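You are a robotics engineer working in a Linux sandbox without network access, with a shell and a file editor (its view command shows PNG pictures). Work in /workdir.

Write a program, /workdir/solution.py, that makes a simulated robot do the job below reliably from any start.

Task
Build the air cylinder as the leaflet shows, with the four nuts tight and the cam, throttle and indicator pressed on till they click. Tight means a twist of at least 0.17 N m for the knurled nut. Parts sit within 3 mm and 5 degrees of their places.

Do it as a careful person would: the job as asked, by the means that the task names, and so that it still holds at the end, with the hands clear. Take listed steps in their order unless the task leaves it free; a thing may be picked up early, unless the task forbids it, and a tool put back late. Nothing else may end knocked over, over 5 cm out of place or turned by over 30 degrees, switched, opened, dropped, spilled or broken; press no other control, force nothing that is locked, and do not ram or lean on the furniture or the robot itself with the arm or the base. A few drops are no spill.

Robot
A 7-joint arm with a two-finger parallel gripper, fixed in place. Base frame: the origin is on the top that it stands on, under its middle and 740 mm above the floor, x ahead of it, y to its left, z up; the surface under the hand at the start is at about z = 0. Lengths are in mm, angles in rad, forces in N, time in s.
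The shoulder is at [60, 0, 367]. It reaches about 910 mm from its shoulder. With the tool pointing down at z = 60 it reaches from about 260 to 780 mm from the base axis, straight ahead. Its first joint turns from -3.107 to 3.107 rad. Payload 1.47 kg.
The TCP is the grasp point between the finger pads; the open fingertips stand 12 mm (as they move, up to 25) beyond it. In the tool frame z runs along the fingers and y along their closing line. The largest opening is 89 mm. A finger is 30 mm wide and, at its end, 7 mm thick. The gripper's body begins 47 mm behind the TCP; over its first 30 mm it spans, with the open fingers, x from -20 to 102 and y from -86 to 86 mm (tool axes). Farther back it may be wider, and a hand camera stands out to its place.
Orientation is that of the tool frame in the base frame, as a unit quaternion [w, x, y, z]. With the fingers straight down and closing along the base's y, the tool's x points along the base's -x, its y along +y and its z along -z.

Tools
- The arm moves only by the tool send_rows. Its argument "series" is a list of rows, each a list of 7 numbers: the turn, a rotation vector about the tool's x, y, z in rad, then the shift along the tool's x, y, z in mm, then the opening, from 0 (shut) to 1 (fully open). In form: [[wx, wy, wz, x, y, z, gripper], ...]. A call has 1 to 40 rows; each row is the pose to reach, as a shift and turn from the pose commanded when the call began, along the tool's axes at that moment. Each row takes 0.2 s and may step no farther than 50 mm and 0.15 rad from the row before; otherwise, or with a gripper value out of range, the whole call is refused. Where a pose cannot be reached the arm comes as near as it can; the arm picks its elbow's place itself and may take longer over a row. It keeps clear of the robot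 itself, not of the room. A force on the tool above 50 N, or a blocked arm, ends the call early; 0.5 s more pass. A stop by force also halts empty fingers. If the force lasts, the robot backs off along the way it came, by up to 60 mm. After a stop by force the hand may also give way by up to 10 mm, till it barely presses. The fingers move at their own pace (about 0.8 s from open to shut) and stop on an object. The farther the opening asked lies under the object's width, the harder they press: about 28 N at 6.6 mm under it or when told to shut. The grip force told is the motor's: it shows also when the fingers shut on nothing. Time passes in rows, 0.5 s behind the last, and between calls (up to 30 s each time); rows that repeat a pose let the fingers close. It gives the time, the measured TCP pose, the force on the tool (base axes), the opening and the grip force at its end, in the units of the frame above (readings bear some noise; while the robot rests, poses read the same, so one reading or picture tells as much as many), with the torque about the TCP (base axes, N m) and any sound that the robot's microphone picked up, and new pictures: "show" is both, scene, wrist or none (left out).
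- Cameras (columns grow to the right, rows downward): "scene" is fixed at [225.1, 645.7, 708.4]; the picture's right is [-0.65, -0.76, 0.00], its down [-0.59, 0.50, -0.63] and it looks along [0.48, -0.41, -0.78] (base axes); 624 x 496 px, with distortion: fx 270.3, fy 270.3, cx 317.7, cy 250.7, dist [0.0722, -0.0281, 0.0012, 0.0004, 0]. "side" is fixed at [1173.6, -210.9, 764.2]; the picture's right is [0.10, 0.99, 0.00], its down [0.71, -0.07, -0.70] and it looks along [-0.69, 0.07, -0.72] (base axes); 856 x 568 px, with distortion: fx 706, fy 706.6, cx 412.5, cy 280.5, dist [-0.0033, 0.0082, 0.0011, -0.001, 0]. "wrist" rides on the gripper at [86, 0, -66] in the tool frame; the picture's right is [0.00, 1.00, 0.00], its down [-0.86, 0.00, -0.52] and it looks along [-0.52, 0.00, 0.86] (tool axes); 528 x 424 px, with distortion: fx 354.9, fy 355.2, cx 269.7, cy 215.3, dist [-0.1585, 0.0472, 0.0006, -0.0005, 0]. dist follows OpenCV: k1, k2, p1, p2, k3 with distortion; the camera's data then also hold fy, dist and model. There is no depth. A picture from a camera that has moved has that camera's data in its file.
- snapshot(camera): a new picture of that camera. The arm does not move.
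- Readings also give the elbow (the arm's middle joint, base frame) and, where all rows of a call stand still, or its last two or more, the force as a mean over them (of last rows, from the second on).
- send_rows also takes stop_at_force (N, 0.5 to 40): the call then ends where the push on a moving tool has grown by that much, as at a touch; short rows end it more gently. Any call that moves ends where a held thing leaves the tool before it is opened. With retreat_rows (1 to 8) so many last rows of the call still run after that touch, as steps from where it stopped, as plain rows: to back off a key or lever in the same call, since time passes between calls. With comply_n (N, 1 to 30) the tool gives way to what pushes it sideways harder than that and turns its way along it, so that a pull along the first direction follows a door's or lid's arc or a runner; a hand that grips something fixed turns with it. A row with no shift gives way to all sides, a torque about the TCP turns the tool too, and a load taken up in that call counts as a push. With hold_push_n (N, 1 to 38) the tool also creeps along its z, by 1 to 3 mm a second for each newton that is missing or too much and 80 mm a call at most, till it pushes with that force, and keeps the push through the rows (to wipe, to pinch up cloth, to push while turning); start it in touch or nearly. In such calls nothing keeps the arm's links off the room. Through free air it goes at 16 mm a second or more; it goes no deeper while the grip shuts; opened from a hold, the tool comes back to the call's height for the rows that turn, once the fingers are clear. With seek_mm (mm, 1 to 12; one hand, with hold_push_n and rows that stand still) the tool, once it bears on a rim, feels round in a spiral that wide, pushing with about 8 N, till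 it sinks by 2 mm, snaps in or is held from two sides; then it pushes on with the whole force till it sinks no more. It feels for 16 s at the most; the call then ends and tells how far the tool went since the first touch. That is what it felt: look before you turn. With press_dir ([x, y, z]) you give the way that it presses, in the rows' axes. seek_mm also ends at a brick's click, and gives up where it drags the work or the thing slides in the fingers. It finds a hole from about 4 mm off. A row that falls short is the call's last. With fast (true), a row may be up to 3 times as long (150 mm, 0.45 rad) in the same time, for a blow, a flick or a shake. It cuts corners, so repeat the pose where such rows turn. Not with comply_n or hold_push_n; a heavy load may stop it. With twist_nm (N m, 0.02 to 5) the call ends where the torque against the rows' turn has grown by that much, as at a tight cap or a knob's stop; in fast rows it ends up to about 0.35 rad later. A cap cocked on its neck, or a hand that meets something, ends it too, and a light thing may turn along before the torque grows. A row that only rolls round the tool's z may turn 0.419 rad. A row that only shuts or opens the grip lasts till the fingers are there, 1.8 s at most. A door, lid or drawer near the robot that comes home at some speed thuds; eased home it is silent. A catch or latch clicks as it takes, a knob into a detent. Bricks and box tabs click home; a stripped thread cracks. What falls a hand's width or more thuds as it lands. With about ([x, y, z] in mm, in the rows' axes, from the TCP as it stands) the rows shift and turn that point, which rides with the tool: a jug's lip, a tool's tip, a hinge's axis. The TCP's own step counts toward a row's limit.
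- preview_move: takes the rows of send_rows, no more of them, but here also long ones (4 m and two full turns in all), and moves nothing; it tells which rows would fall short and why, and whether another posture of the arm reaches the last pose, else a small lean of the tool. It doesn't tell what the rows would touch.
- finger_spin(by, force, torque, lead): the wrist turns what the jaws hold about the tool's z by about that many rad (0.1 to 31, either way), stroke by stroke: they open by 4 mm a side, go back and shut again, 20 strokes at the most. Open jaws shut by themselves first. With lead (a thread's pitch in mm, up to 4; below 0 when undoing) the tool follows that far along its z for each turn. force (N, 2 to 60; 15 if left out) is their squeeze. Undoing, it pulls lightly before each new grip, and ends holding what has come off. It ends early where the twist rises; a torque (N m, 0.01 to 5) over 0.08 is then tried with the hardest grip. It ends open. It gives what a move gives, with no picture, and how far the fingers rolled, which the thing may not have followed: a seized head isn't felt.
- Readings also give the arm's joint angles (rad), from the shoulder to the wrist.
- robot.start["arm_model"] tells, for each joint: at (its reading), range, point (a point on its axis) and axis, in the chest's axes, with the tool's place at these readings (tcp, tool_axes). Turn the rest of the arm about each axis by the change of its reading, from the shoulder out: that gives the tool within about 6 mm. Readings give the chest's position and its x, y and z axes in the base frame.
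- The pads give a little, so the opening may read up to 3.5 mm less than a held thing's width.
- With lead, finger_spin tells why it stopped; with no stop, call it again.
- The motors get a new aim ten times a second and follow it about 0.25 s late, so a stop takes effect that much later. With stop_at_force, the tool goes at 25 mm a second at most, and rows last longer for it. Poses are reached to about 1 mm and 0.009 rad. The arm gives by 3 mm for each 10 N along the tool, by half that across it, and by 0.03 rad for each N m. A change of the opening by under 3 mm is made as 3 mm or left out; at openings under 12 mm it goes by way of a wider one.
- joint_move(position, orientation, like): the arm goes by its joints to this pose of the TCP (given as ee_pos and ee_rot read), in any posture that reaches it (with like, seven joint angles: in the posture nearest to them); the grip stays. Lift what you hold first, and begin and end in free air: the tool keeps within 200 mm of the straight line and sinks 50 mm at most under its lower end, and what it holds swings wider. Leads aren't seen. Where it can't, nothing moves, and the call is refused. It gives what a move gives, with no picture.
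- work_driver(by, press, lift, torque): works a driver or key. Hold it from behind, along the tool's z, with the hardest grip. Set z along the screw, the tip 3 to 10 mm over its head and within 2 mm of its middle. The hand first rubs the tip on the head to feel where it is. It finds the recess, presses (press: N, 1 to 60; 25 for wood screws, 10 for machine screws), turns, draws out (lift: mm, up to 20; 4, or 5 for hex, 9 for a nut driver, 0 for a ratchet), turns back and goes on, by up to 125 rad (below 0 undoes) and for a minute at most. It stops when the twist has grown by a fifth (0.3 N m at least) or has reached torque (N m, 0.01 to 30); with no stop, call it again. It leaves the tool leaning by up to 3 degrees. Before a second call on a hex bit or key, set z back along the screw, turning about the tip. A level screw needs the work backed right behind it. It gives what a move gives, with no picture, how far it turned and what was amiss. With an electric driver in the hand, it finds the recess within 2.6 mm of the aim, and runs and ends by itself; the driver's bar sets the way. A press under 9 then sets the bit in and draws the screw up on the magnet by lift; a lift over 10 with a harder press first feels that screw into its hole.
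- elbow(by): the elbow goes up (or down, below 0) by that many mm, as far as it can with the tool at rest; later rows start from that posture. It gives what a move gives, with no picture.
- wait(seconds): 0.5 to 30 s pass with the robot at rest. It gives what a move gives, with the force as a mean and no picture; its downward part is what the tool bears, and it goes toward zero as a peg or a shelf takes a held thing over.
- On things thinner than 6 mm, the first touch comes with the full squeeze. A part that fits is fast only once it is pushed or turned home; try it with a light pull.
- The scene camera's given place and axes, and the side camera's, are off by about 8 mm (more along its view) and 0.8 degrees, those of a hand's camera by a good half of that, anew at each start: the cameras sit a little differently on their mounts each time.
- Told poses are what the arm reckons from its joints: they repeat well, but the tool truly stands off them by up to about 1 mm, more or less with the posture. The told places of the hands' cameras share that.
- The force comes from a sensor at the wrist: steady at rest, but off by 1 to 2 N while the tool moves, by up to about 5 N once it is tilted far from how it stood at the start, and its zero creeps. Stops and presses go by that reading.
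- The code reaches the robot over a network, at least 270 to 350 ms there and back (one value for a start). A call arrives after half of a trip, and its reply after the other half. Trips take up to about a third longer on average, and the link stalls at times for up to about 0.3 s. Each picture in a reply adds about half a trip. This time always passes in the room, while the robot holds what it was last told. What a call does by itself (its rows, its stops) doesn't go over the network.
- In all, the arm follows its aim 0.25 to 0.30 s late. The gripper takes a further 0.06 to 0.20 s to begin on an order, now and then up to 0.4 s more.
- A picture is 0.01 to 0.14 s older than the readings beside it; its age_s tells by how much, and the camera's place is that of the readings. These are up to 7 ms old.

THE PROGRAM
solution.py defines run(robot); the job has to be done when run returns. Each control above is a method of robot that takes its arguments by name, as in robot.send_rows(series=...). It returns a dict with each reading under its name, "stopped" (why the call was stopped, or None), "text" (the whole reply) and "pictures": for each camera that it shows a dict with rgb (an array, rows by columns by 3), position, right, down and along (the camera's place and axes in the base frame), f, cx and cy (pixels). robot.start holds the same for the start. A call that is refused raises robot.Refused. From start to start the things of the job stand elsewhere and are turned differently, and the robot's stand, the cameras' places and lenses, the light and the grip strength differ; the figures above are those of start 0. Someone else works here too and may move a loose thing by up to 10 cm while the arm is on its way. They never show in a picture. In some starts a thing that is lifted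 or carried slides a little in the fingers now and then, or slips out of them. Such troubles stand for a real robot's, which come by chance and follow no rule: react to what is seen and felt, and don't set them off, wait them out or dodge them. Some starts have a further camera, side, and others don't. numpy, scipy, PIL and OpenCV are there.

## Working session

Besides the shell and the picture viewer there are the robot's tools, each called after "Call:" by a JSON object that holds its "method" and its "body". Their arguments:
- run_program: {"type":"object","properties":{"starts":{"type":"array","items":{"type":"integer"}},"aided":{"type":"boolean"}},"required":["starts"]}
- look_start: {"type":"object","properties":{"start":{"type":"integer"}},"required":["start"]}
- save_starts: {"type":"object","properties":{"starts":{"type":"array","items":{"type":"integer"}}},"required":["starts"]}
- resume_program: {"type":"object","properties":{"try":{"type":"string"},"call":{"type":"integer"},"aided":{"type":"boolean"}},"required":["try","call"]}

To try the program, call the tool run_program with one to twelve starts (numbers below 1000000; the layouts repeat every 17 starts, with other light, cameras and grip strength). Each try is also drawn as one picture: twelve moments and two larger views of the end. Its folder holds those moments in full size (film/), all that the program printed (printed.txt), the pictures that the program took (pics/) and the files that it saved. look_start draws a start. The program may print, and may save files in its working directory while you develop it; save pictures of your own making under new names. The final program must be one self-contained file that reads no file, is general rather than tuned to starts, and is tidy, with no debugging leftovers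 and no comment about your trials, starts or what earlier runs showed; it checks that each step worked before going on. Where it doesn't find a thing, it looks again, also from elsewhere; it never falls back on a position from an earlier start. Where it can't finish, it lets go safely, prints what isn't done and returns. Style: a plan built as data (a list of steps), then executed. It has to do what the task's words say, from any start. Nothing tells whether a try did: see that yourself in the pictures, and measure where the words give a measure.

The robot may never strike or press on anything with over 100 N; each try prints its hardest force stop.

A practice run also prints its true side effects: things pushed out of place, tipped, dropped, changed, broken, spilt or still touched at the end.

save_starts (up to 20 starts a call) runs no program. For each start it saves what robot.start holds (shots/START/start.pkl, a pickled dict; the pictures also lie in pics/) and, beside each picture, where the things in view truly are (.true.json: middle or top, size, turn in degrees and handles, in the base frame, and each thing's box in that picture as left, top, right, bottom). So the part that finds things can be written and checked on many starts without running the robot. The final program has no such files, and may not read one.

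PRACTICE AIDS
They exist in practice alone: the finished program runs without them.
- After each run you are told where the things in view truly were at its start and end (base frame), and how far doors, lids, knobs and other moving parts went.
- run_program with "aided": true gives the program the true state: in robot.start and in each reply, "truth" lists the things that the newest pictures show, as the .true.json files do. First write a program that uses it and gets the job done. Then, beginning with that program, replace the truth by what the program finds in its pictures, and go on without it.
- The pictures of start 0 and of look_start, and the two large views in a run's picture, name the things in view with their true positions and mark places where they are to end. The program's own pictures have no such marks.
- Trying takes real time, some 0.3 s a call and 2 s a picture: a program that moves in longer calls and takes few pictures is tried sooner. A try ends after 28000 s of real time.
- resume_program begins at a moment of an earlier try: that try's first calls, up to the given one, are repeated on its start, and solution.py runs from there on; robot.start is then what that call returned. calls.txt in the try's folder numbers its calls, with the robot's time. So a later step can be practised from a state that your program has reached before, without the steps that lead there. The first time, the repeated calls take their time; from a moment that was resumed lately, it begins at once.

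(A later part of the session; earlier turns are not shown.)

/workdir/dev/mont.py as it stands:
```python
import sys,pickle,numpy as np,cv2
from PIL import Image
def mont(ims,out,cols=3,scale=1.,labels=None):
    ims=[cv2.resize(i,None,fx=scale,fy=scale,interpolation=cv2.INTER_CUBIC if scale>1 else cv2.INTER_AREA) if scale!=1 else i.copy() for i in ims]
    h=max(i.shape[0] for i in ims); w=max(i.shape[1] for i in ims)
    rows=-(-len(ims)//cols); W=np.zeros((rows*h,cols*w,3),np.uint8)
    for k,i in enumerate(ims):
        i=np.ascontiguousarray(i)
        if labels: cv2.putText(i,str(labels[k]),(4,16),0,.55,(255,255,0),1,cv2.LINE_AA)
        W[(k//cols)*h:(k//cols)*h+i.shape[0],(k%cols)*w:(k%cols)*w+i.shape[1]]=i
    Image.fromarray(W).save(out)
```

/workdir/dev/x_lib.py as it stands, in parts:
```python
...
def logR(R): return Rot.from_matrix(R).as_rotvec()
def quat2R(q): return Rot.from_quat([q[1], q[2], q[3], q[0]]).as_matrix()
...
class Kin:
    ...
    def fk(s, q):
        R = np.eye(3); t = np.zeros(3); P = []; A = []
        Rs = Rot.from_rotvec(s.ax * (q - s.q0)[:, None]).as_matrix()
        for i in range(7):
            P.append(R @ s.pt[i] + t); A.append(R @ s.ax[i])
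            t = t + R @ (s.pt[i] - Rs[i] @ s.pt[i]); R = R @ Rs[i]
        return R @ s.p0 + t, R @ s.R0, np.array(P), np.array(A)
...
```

View /workdir/v/a.png

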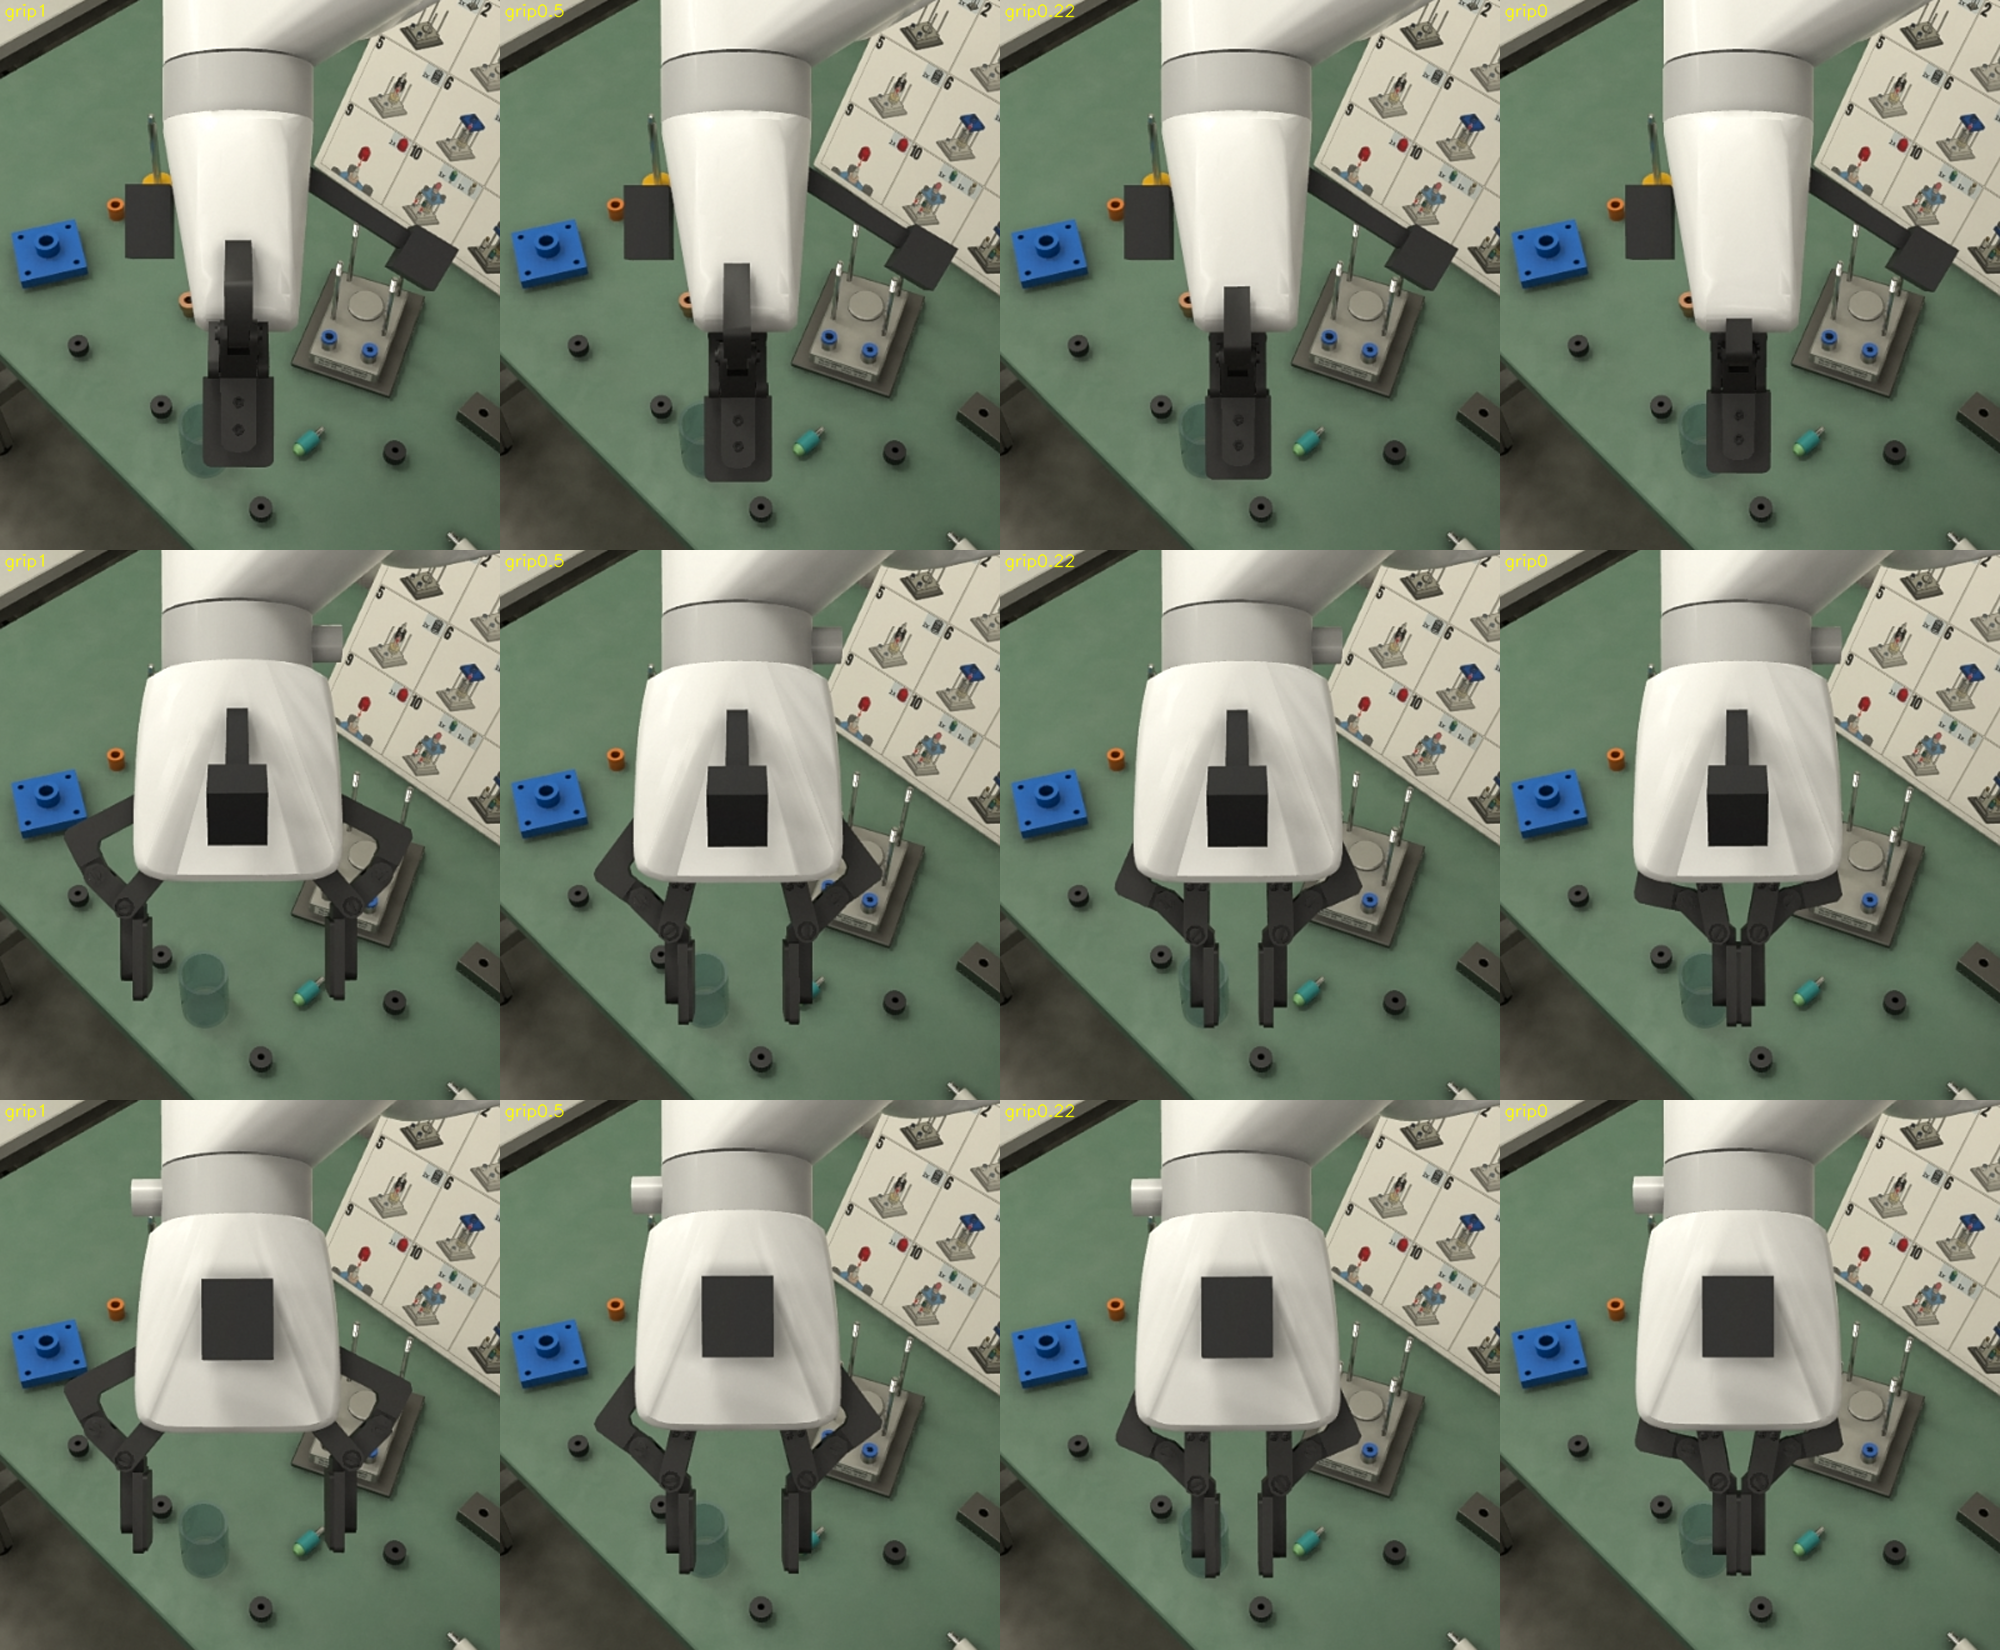

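View /workdir/v/b.png

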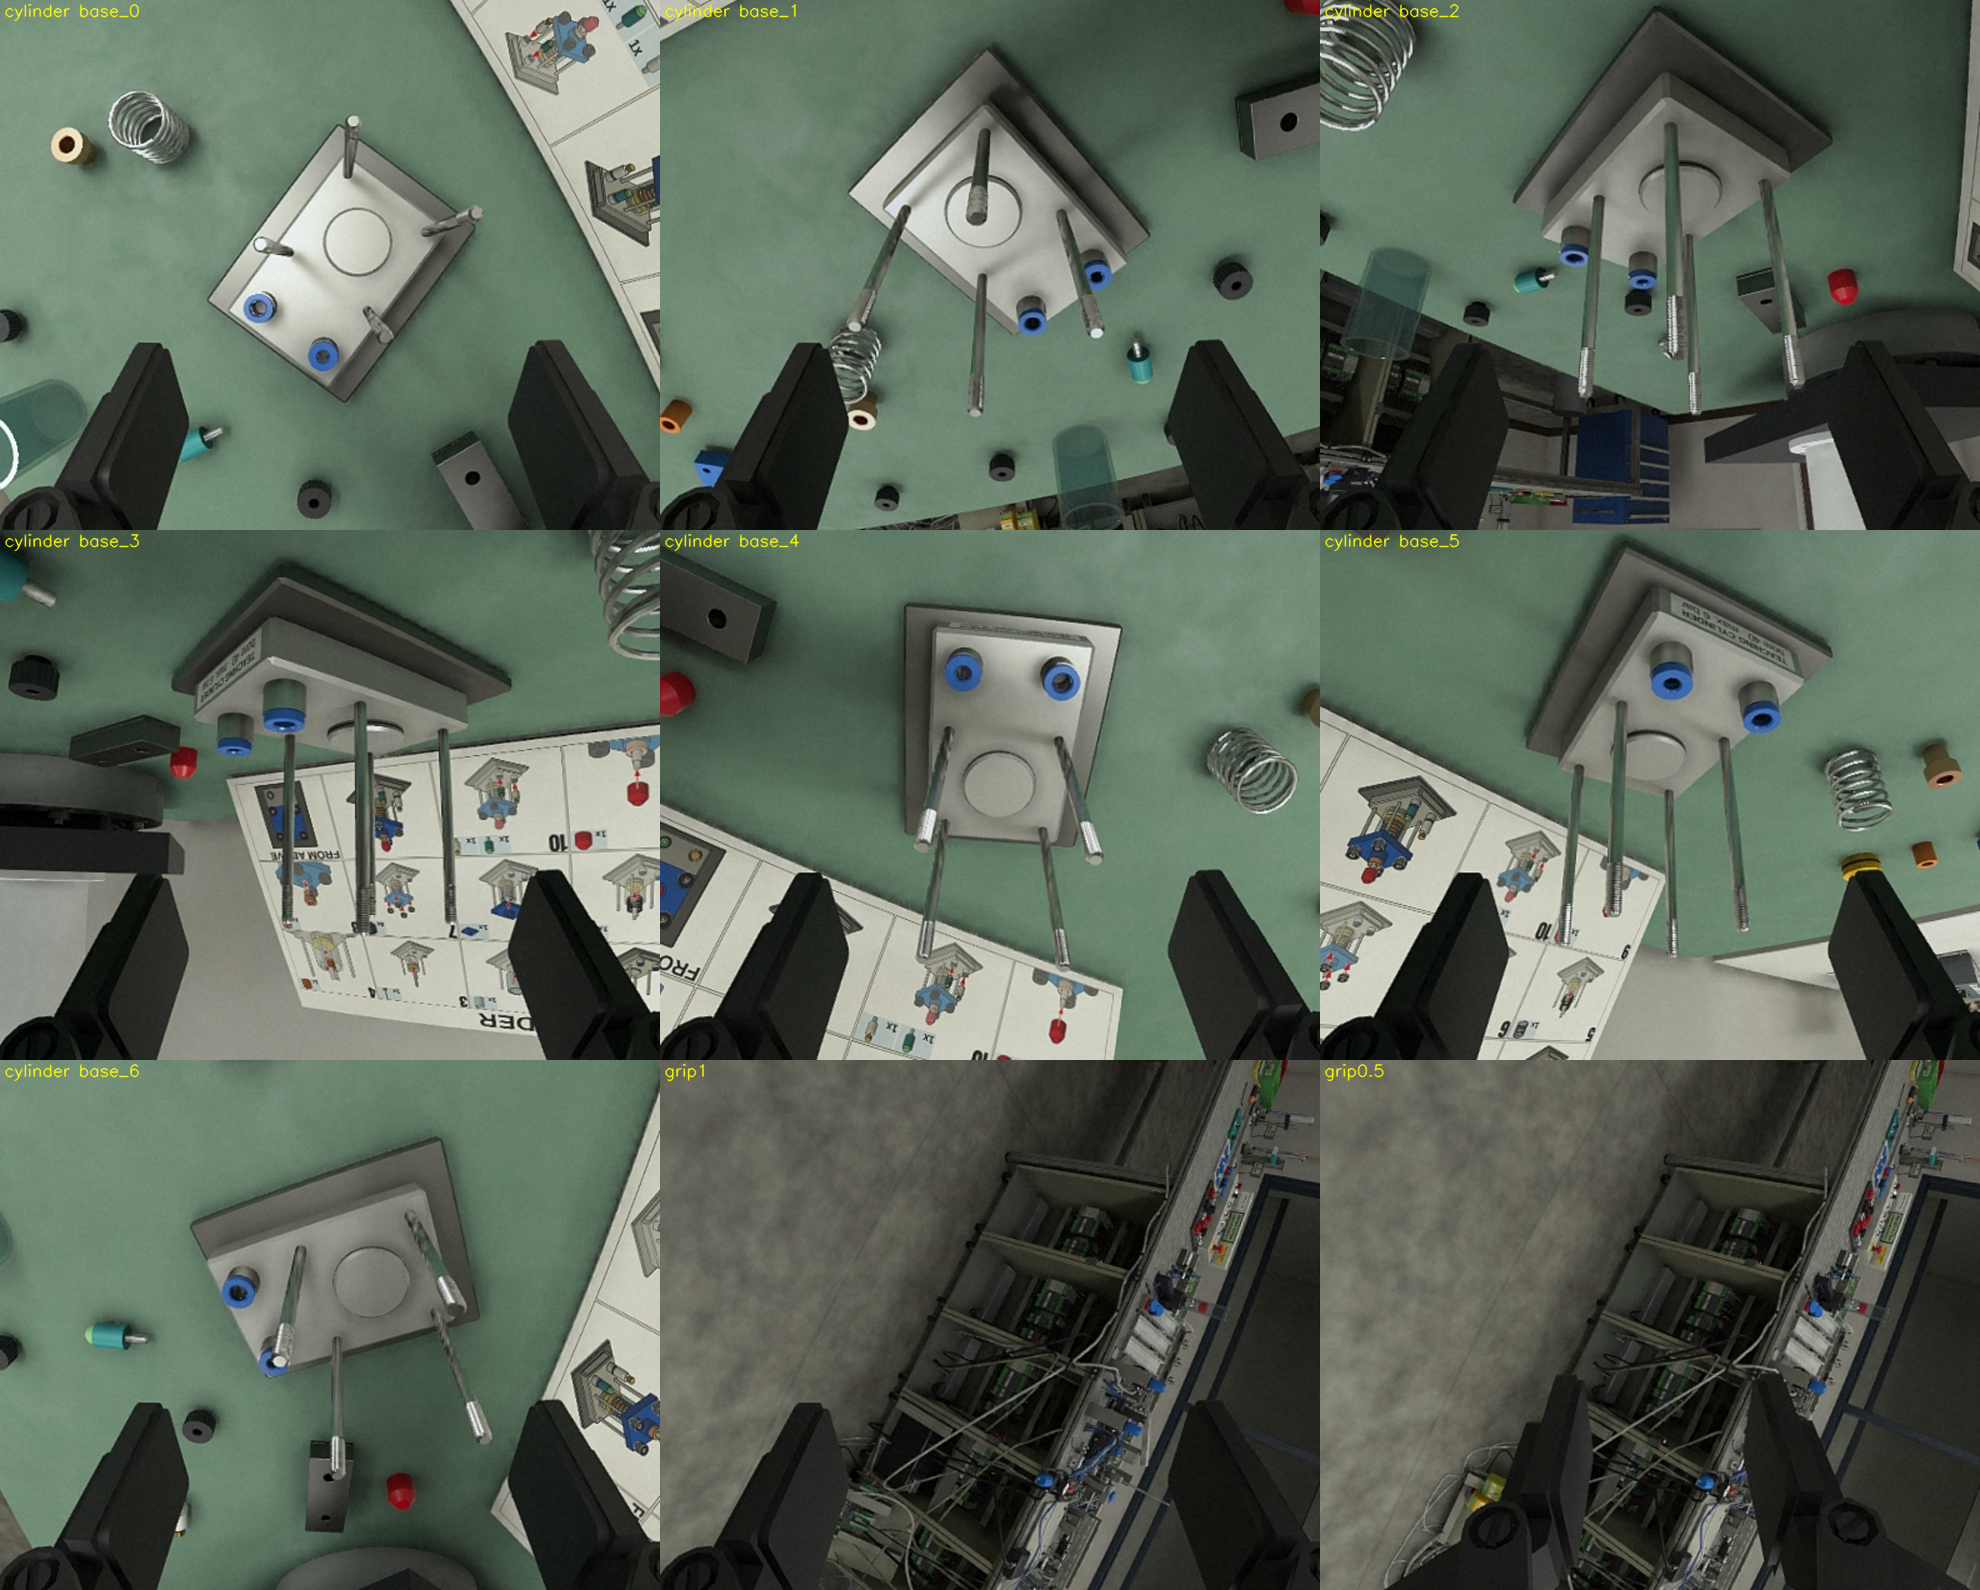

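```bash
cd /workdir; python3 - <<'E'
import sys; sys.path.insert(0,'dev')
from mont import *
L=pickle.load(open('runs/004_start3/log.pkl','rb'))
S=L[31:35]+L[35:41]+L[47:50]+L[43:46]
mont([l['pic']['rgb'][::-1,::-1] for l in S],'v/a.png',4,1,[l['tag'] for l in S])
S=L[41:43]+L[50:64]
mont([l['pic']['rgb'][110:310,170:370][::-1,::-1] for l in S],'v/b.png',4,2.4,[l['tag'] for l in S])
E
```

```text
(no output)
```

View /workdir/v/a.png

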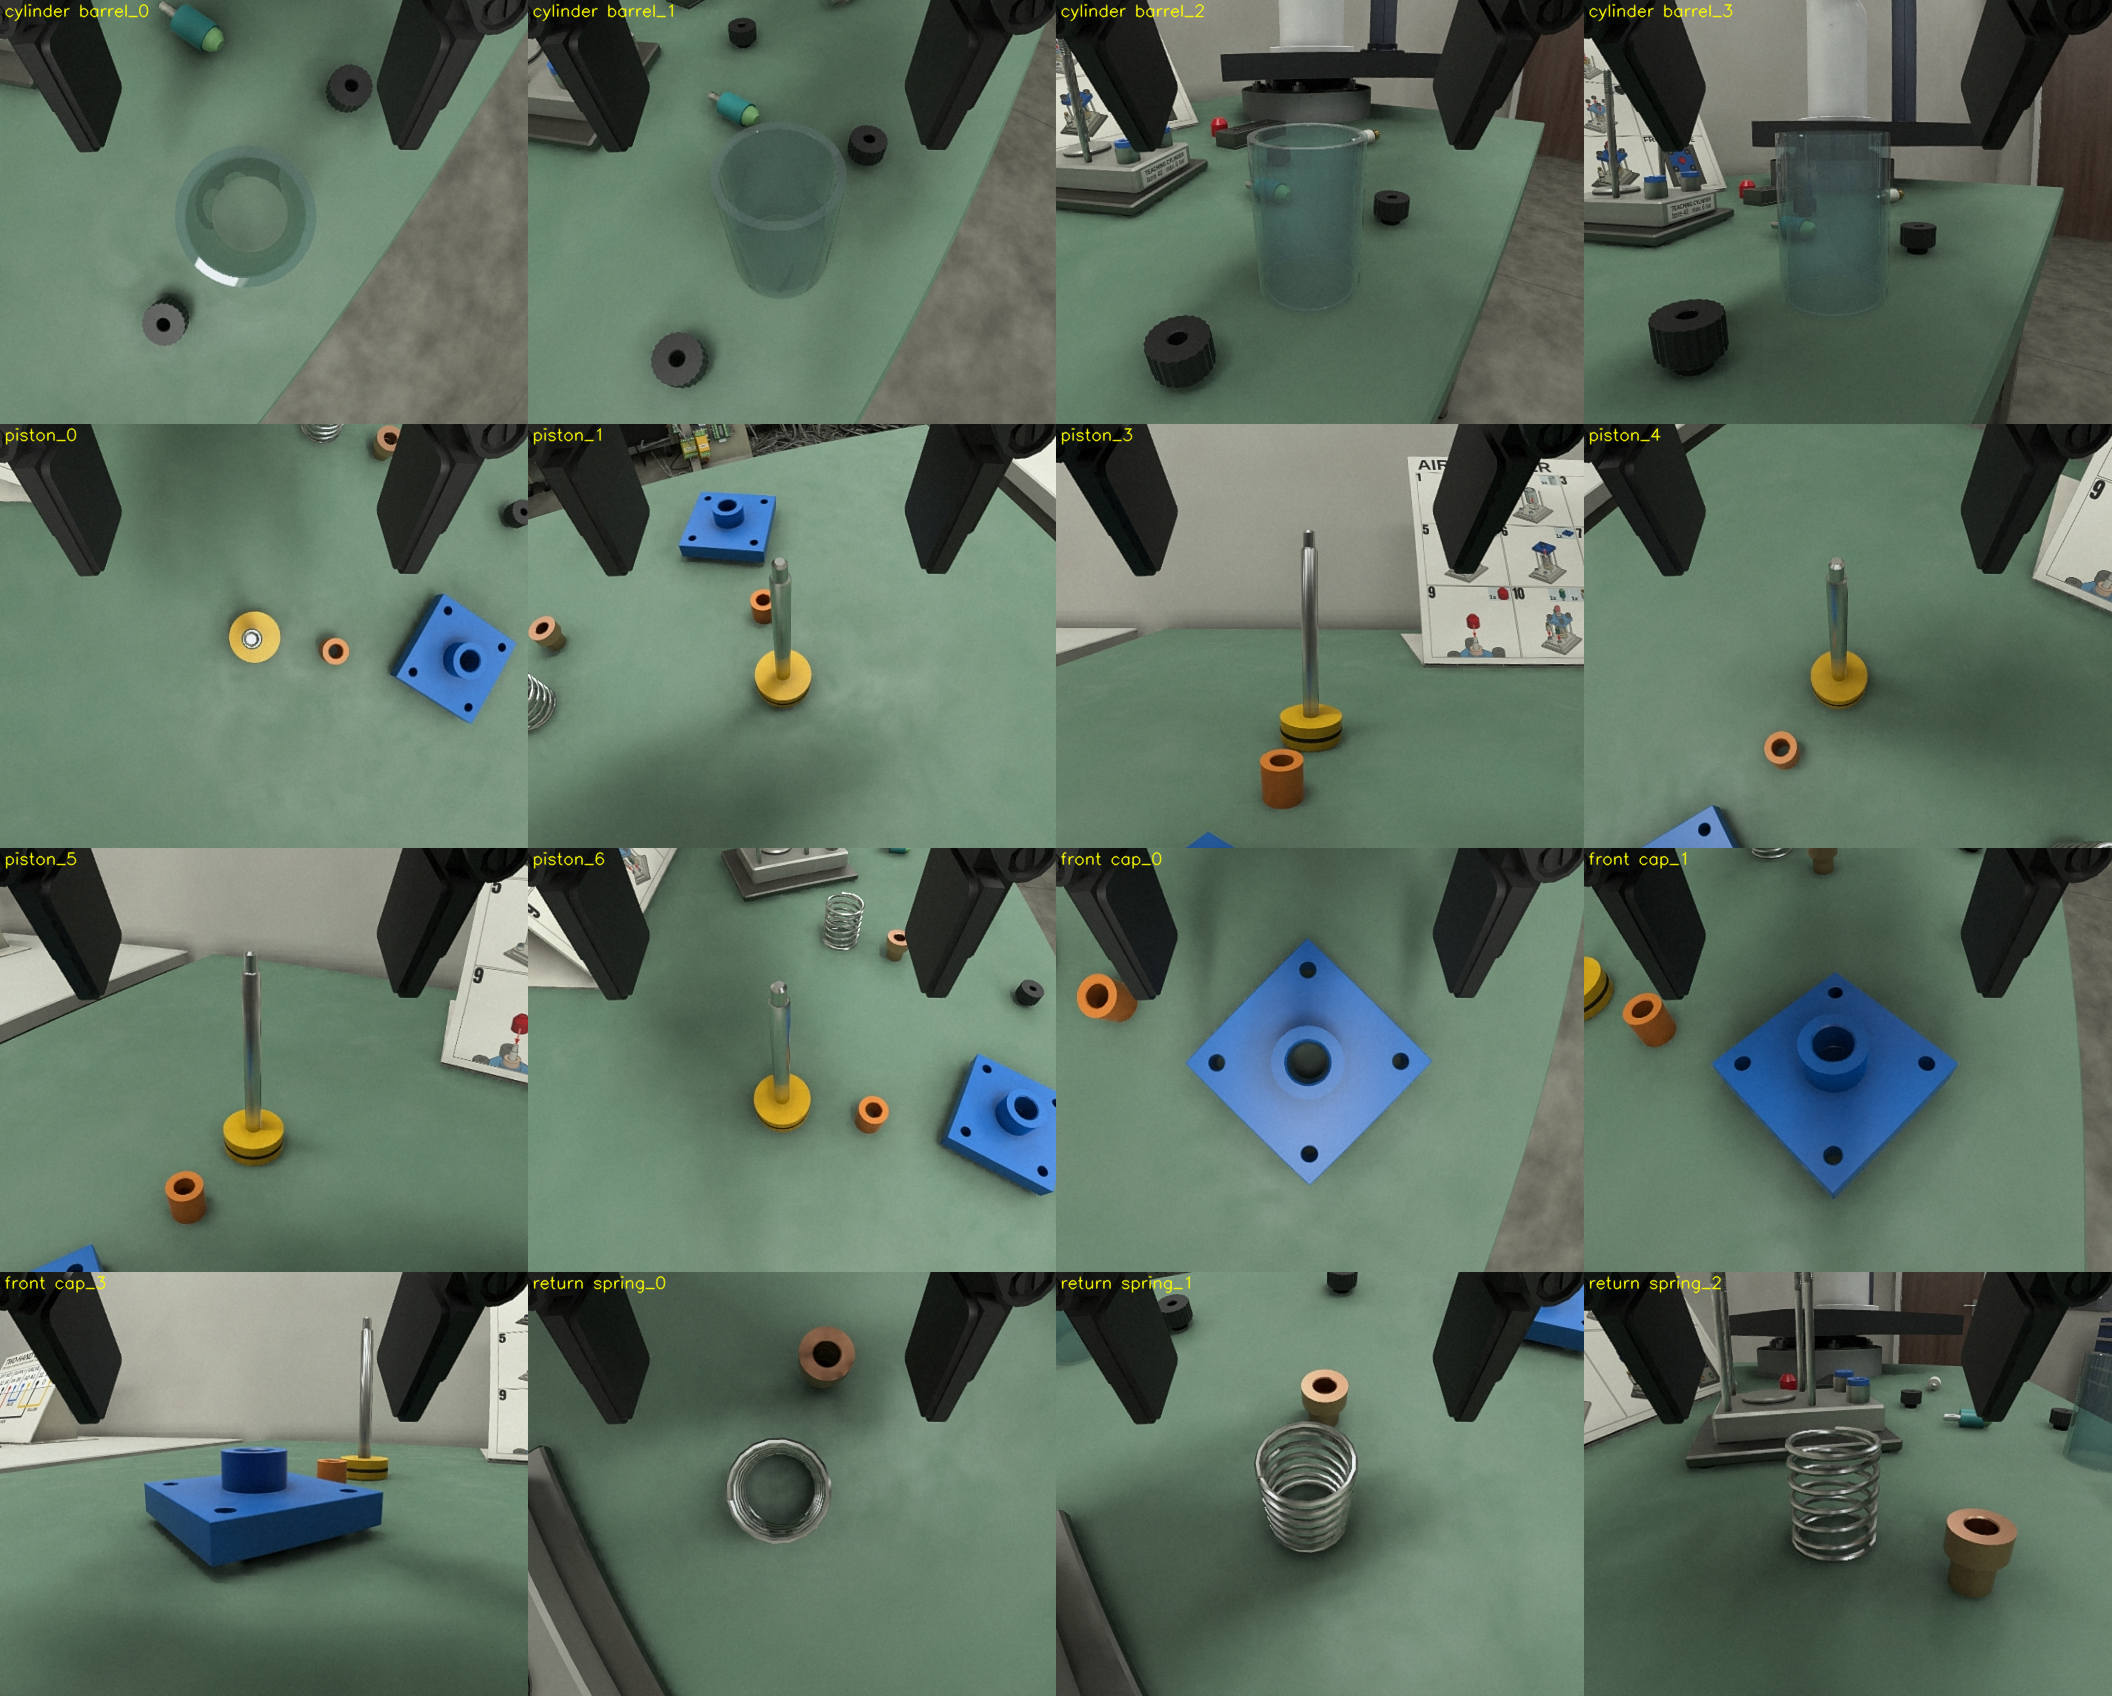

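View /workdir/v/b.png

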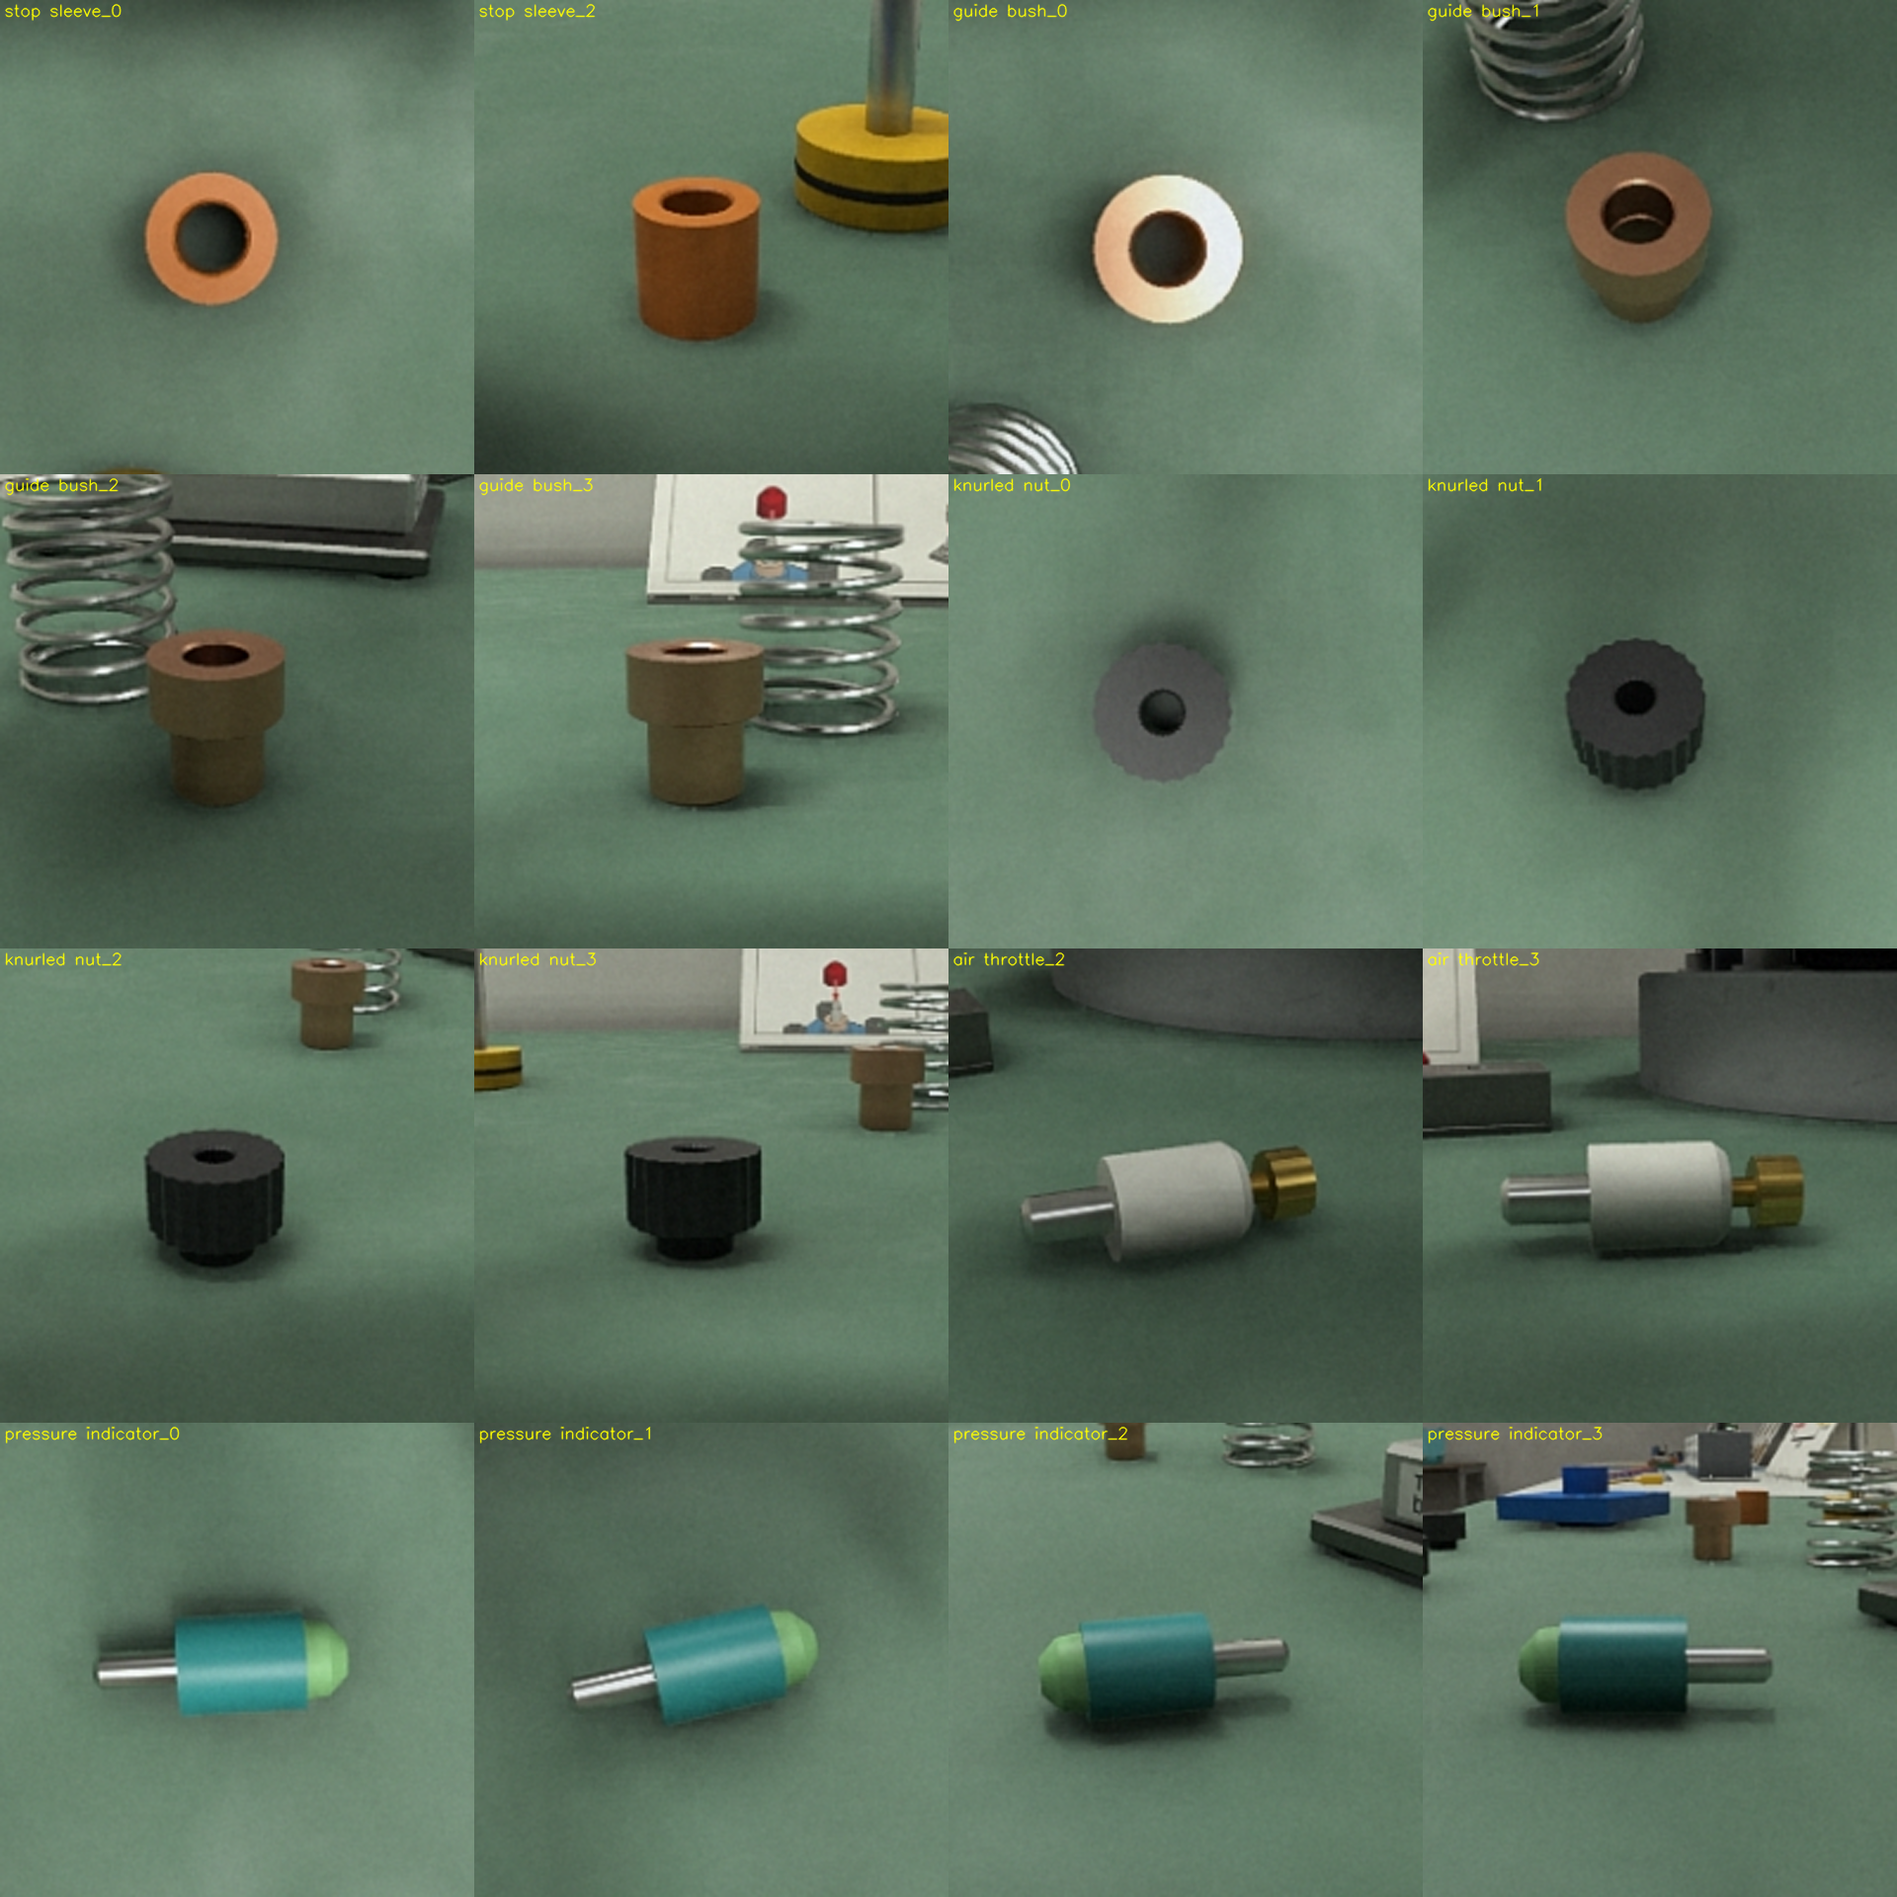

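```bash
cd /workdir; python3 - <<'E'
import sys; sys.path.insert(0,'dev')
from x_lib import *
np.set_printoptions(precision=2,suppress=True,linewidth=160)
L=pickle.load(open('runs/004_start3/log.pkl','rb'))
st=pickle.load(open('shots/3/start.pkl','rb')); K=Kin(st)
R0=np.array([[0,1,0],[-.8557,0,-.5175],[-.5175,0,.8557]]).T
for l in L[1:64:3]:
    if l['cam']!='wrist': continue
    c=l['pic']; Rc=np.column_stack([c['right'],c['down'],c['along']])
    p,R,_,_=K.fk(l['q'])
    print(l['R'].T@(c['position']-l['p']), 1000*logR(l['R'].T@Rc@R0.T), '|', R.T@(c['position']-p),1000*logR(R.T@Rc@R0.T), p-l['p'])
print()
for i in range(17):
    d=pickle.load(open(f'shots/{i}/start.pkl','rb')); c=d['pictures']['wrist']; Rc=np.column_stack([c['right'],c['down'],c['along']]); R=quat2R(d['ee_rot'])
    print(R.T@(c['position']-d['ee_pos']),1000*logR(R.T@Rc@R0.T))
E
```

```text
[ 87.03   1.17 -65.49] [-2.17  1.8   2.45] | [ 86.92   1.5  -65.13] [-1.73  1.38  2.33] [-0.14 -0.45 -0.04]
[ 86.85   1.18 -65.43] [-1.18 -0.09  0.48] | [ 86.65   1.41 -65.19] [0.34 1.47 0.8 ] [-0.09 -0.35  0.15]
[ 87.7   -0.09 -65.32] [2.03 0.83 1.25] | [ 87.96  -0.12 -65.78] [0.56 1.39 0.24] [-0.16  0.13 -0.49]
[ 85.49   0.38 -65.44] [-0.73 -1.01  2.34] | [ 85.74   0.36 -65.17] [-0.69 -0.06  3.02] [-0.07 -0.08  0.46]
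[ 86.26   1.51 -66.53] [-0.75  1.64  0.52] | [ 86.07   1.22 -66.63] [0.68 0.16 2.28] [-0.49  0.36 -0.23]
[ 88.25  -0.64 -66.57] [ 0.93 -0.74  2.28] | [ 87.95  -0.25 -67.23] [-0.37 -0.75  0.14] [-0.55  0.47 -0.67]
[ 86.26  -1.23 -66.98] [-0.31 -0.99  0.59] | [ 86.56  -1.04 -67.18] [-0.27 -0.58  1.5 ] [-0.18  0.14 -0.31]
[ 85.24  -1.43 -66.65] [ 1.99  0.91 -0.59] | [ 85.17  -1.2  -66.96] [1.03 0.48 0.18] [-0.16  0.27 -0.3 ]
[ 86.33  -0.86 -67.73] [1.77 2.03 0.11] | [ 86.68  -0.87 -67.08] [1.43 0.76 0.53] [0.16 0.17 0.56]
[ 85.44  -0.84 -66.76] [-0.37 -0.23  1.65] | [ 85.78  -0.87 -67.27] [-0.58  0.33  1.22] [-0.27  0.27 -0.46]
[ 86.11   0.92 -67.29] [-1.29  1.84  0.4 ] | [ 86.21   0.98 -67.49] [-0.67  0.03  0.21] [-0.13 -0.16 -0.3 ]
[ 86.31  -1.2  -66.65] [ 0.85 -0.29 -0.12] | [ 86.2   -1.24 -65.9 ] [-1.21 -1.08  0.6 ] [ 0.56 -0.21  0.35]
[ 87.08  -0.67 -67.33] [ 2.75  0.67 -1.19] | [ 86.58  -0.69 -67.07] [ 2.74  0.62 -1.8 ] [ 0.1   0.52 -0.21]
[ 85.88  -1.38 -67.55] [ 0.77  1.59 -0.1 ] | [ 86.15  -0.53 -67.55] [0.9  2.34 1.51] [-0.14  0.72  0.24]
[ 85.72  -1.26 -66.7 ] [-0.08 -0.96  0.06] | [ 85.43  -1.1  -66.11] [ 0.15 -2.56  1.64] [ 0.38 -0.12  0.46]
[ 86.11  -1.1  -67.11] [ 1.27  1.29 -0.18] | [ 86.21  -1.23 -66.85] [ 1.28  0.25 -0.9 ] [ 0.09 -0.04  0.16]
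[ 85.58  -0.17 -67.01] [ 0.5  -0.71  2.58] | [ 85.33  -0.28 -66.99] [-0.08 -0.23  0.79] [ 0.17 -0.15  0.06]

[ 85.31  -1.36 -67.  ] [-1.87 -0.    0.09]
[ 85.9   -1.16 -64.6 ] [-1.51  1.71 -0.28]
[ 85.97  -1.53 -66.87] [0.42 1.42 0.29]
[ 86.6   1.3 -66.9] [-1.19  2.02  1.18]
[ 87.7   -0.12 -66.9 ] [-1.49  0.89 -0.73]
[ 87.1  -1.  -66.7] [-0.82  0.89 -1.26]
[ 85.3   0.1 -66.9] [-1.22  1.75  1.44]
[ 87.7   -1.02 -66.7 ] [-0.4   0.58  1.84]
[ 86.7   1.5 -66.8] [-0.41  1.3  -0.82]
[ 87.47  -0.1  -66.68] [-0.72  1.64 -1.5 ]
[ 85.5  -0.8 -66.4] [-0.46  1.3   0.88]
[ 83.07   1.59 -61.76] [1.1  0.97 0.45]
[ 85.7   1.5 -66.8] [ 0.93  1.39 -0.86]
[ 85.27   0.77 -66.77] [ 0.08  2.33 -1.  ]
[ 85.03   0.37 -66.83] [ 1.7   0.42 -1.02]
[ 88.1  -0.2 -66.6] [ 0.84  0.45 -1.97]
[ 85.87   1.4  -67.07] [-0.81  2.    0.79]
```

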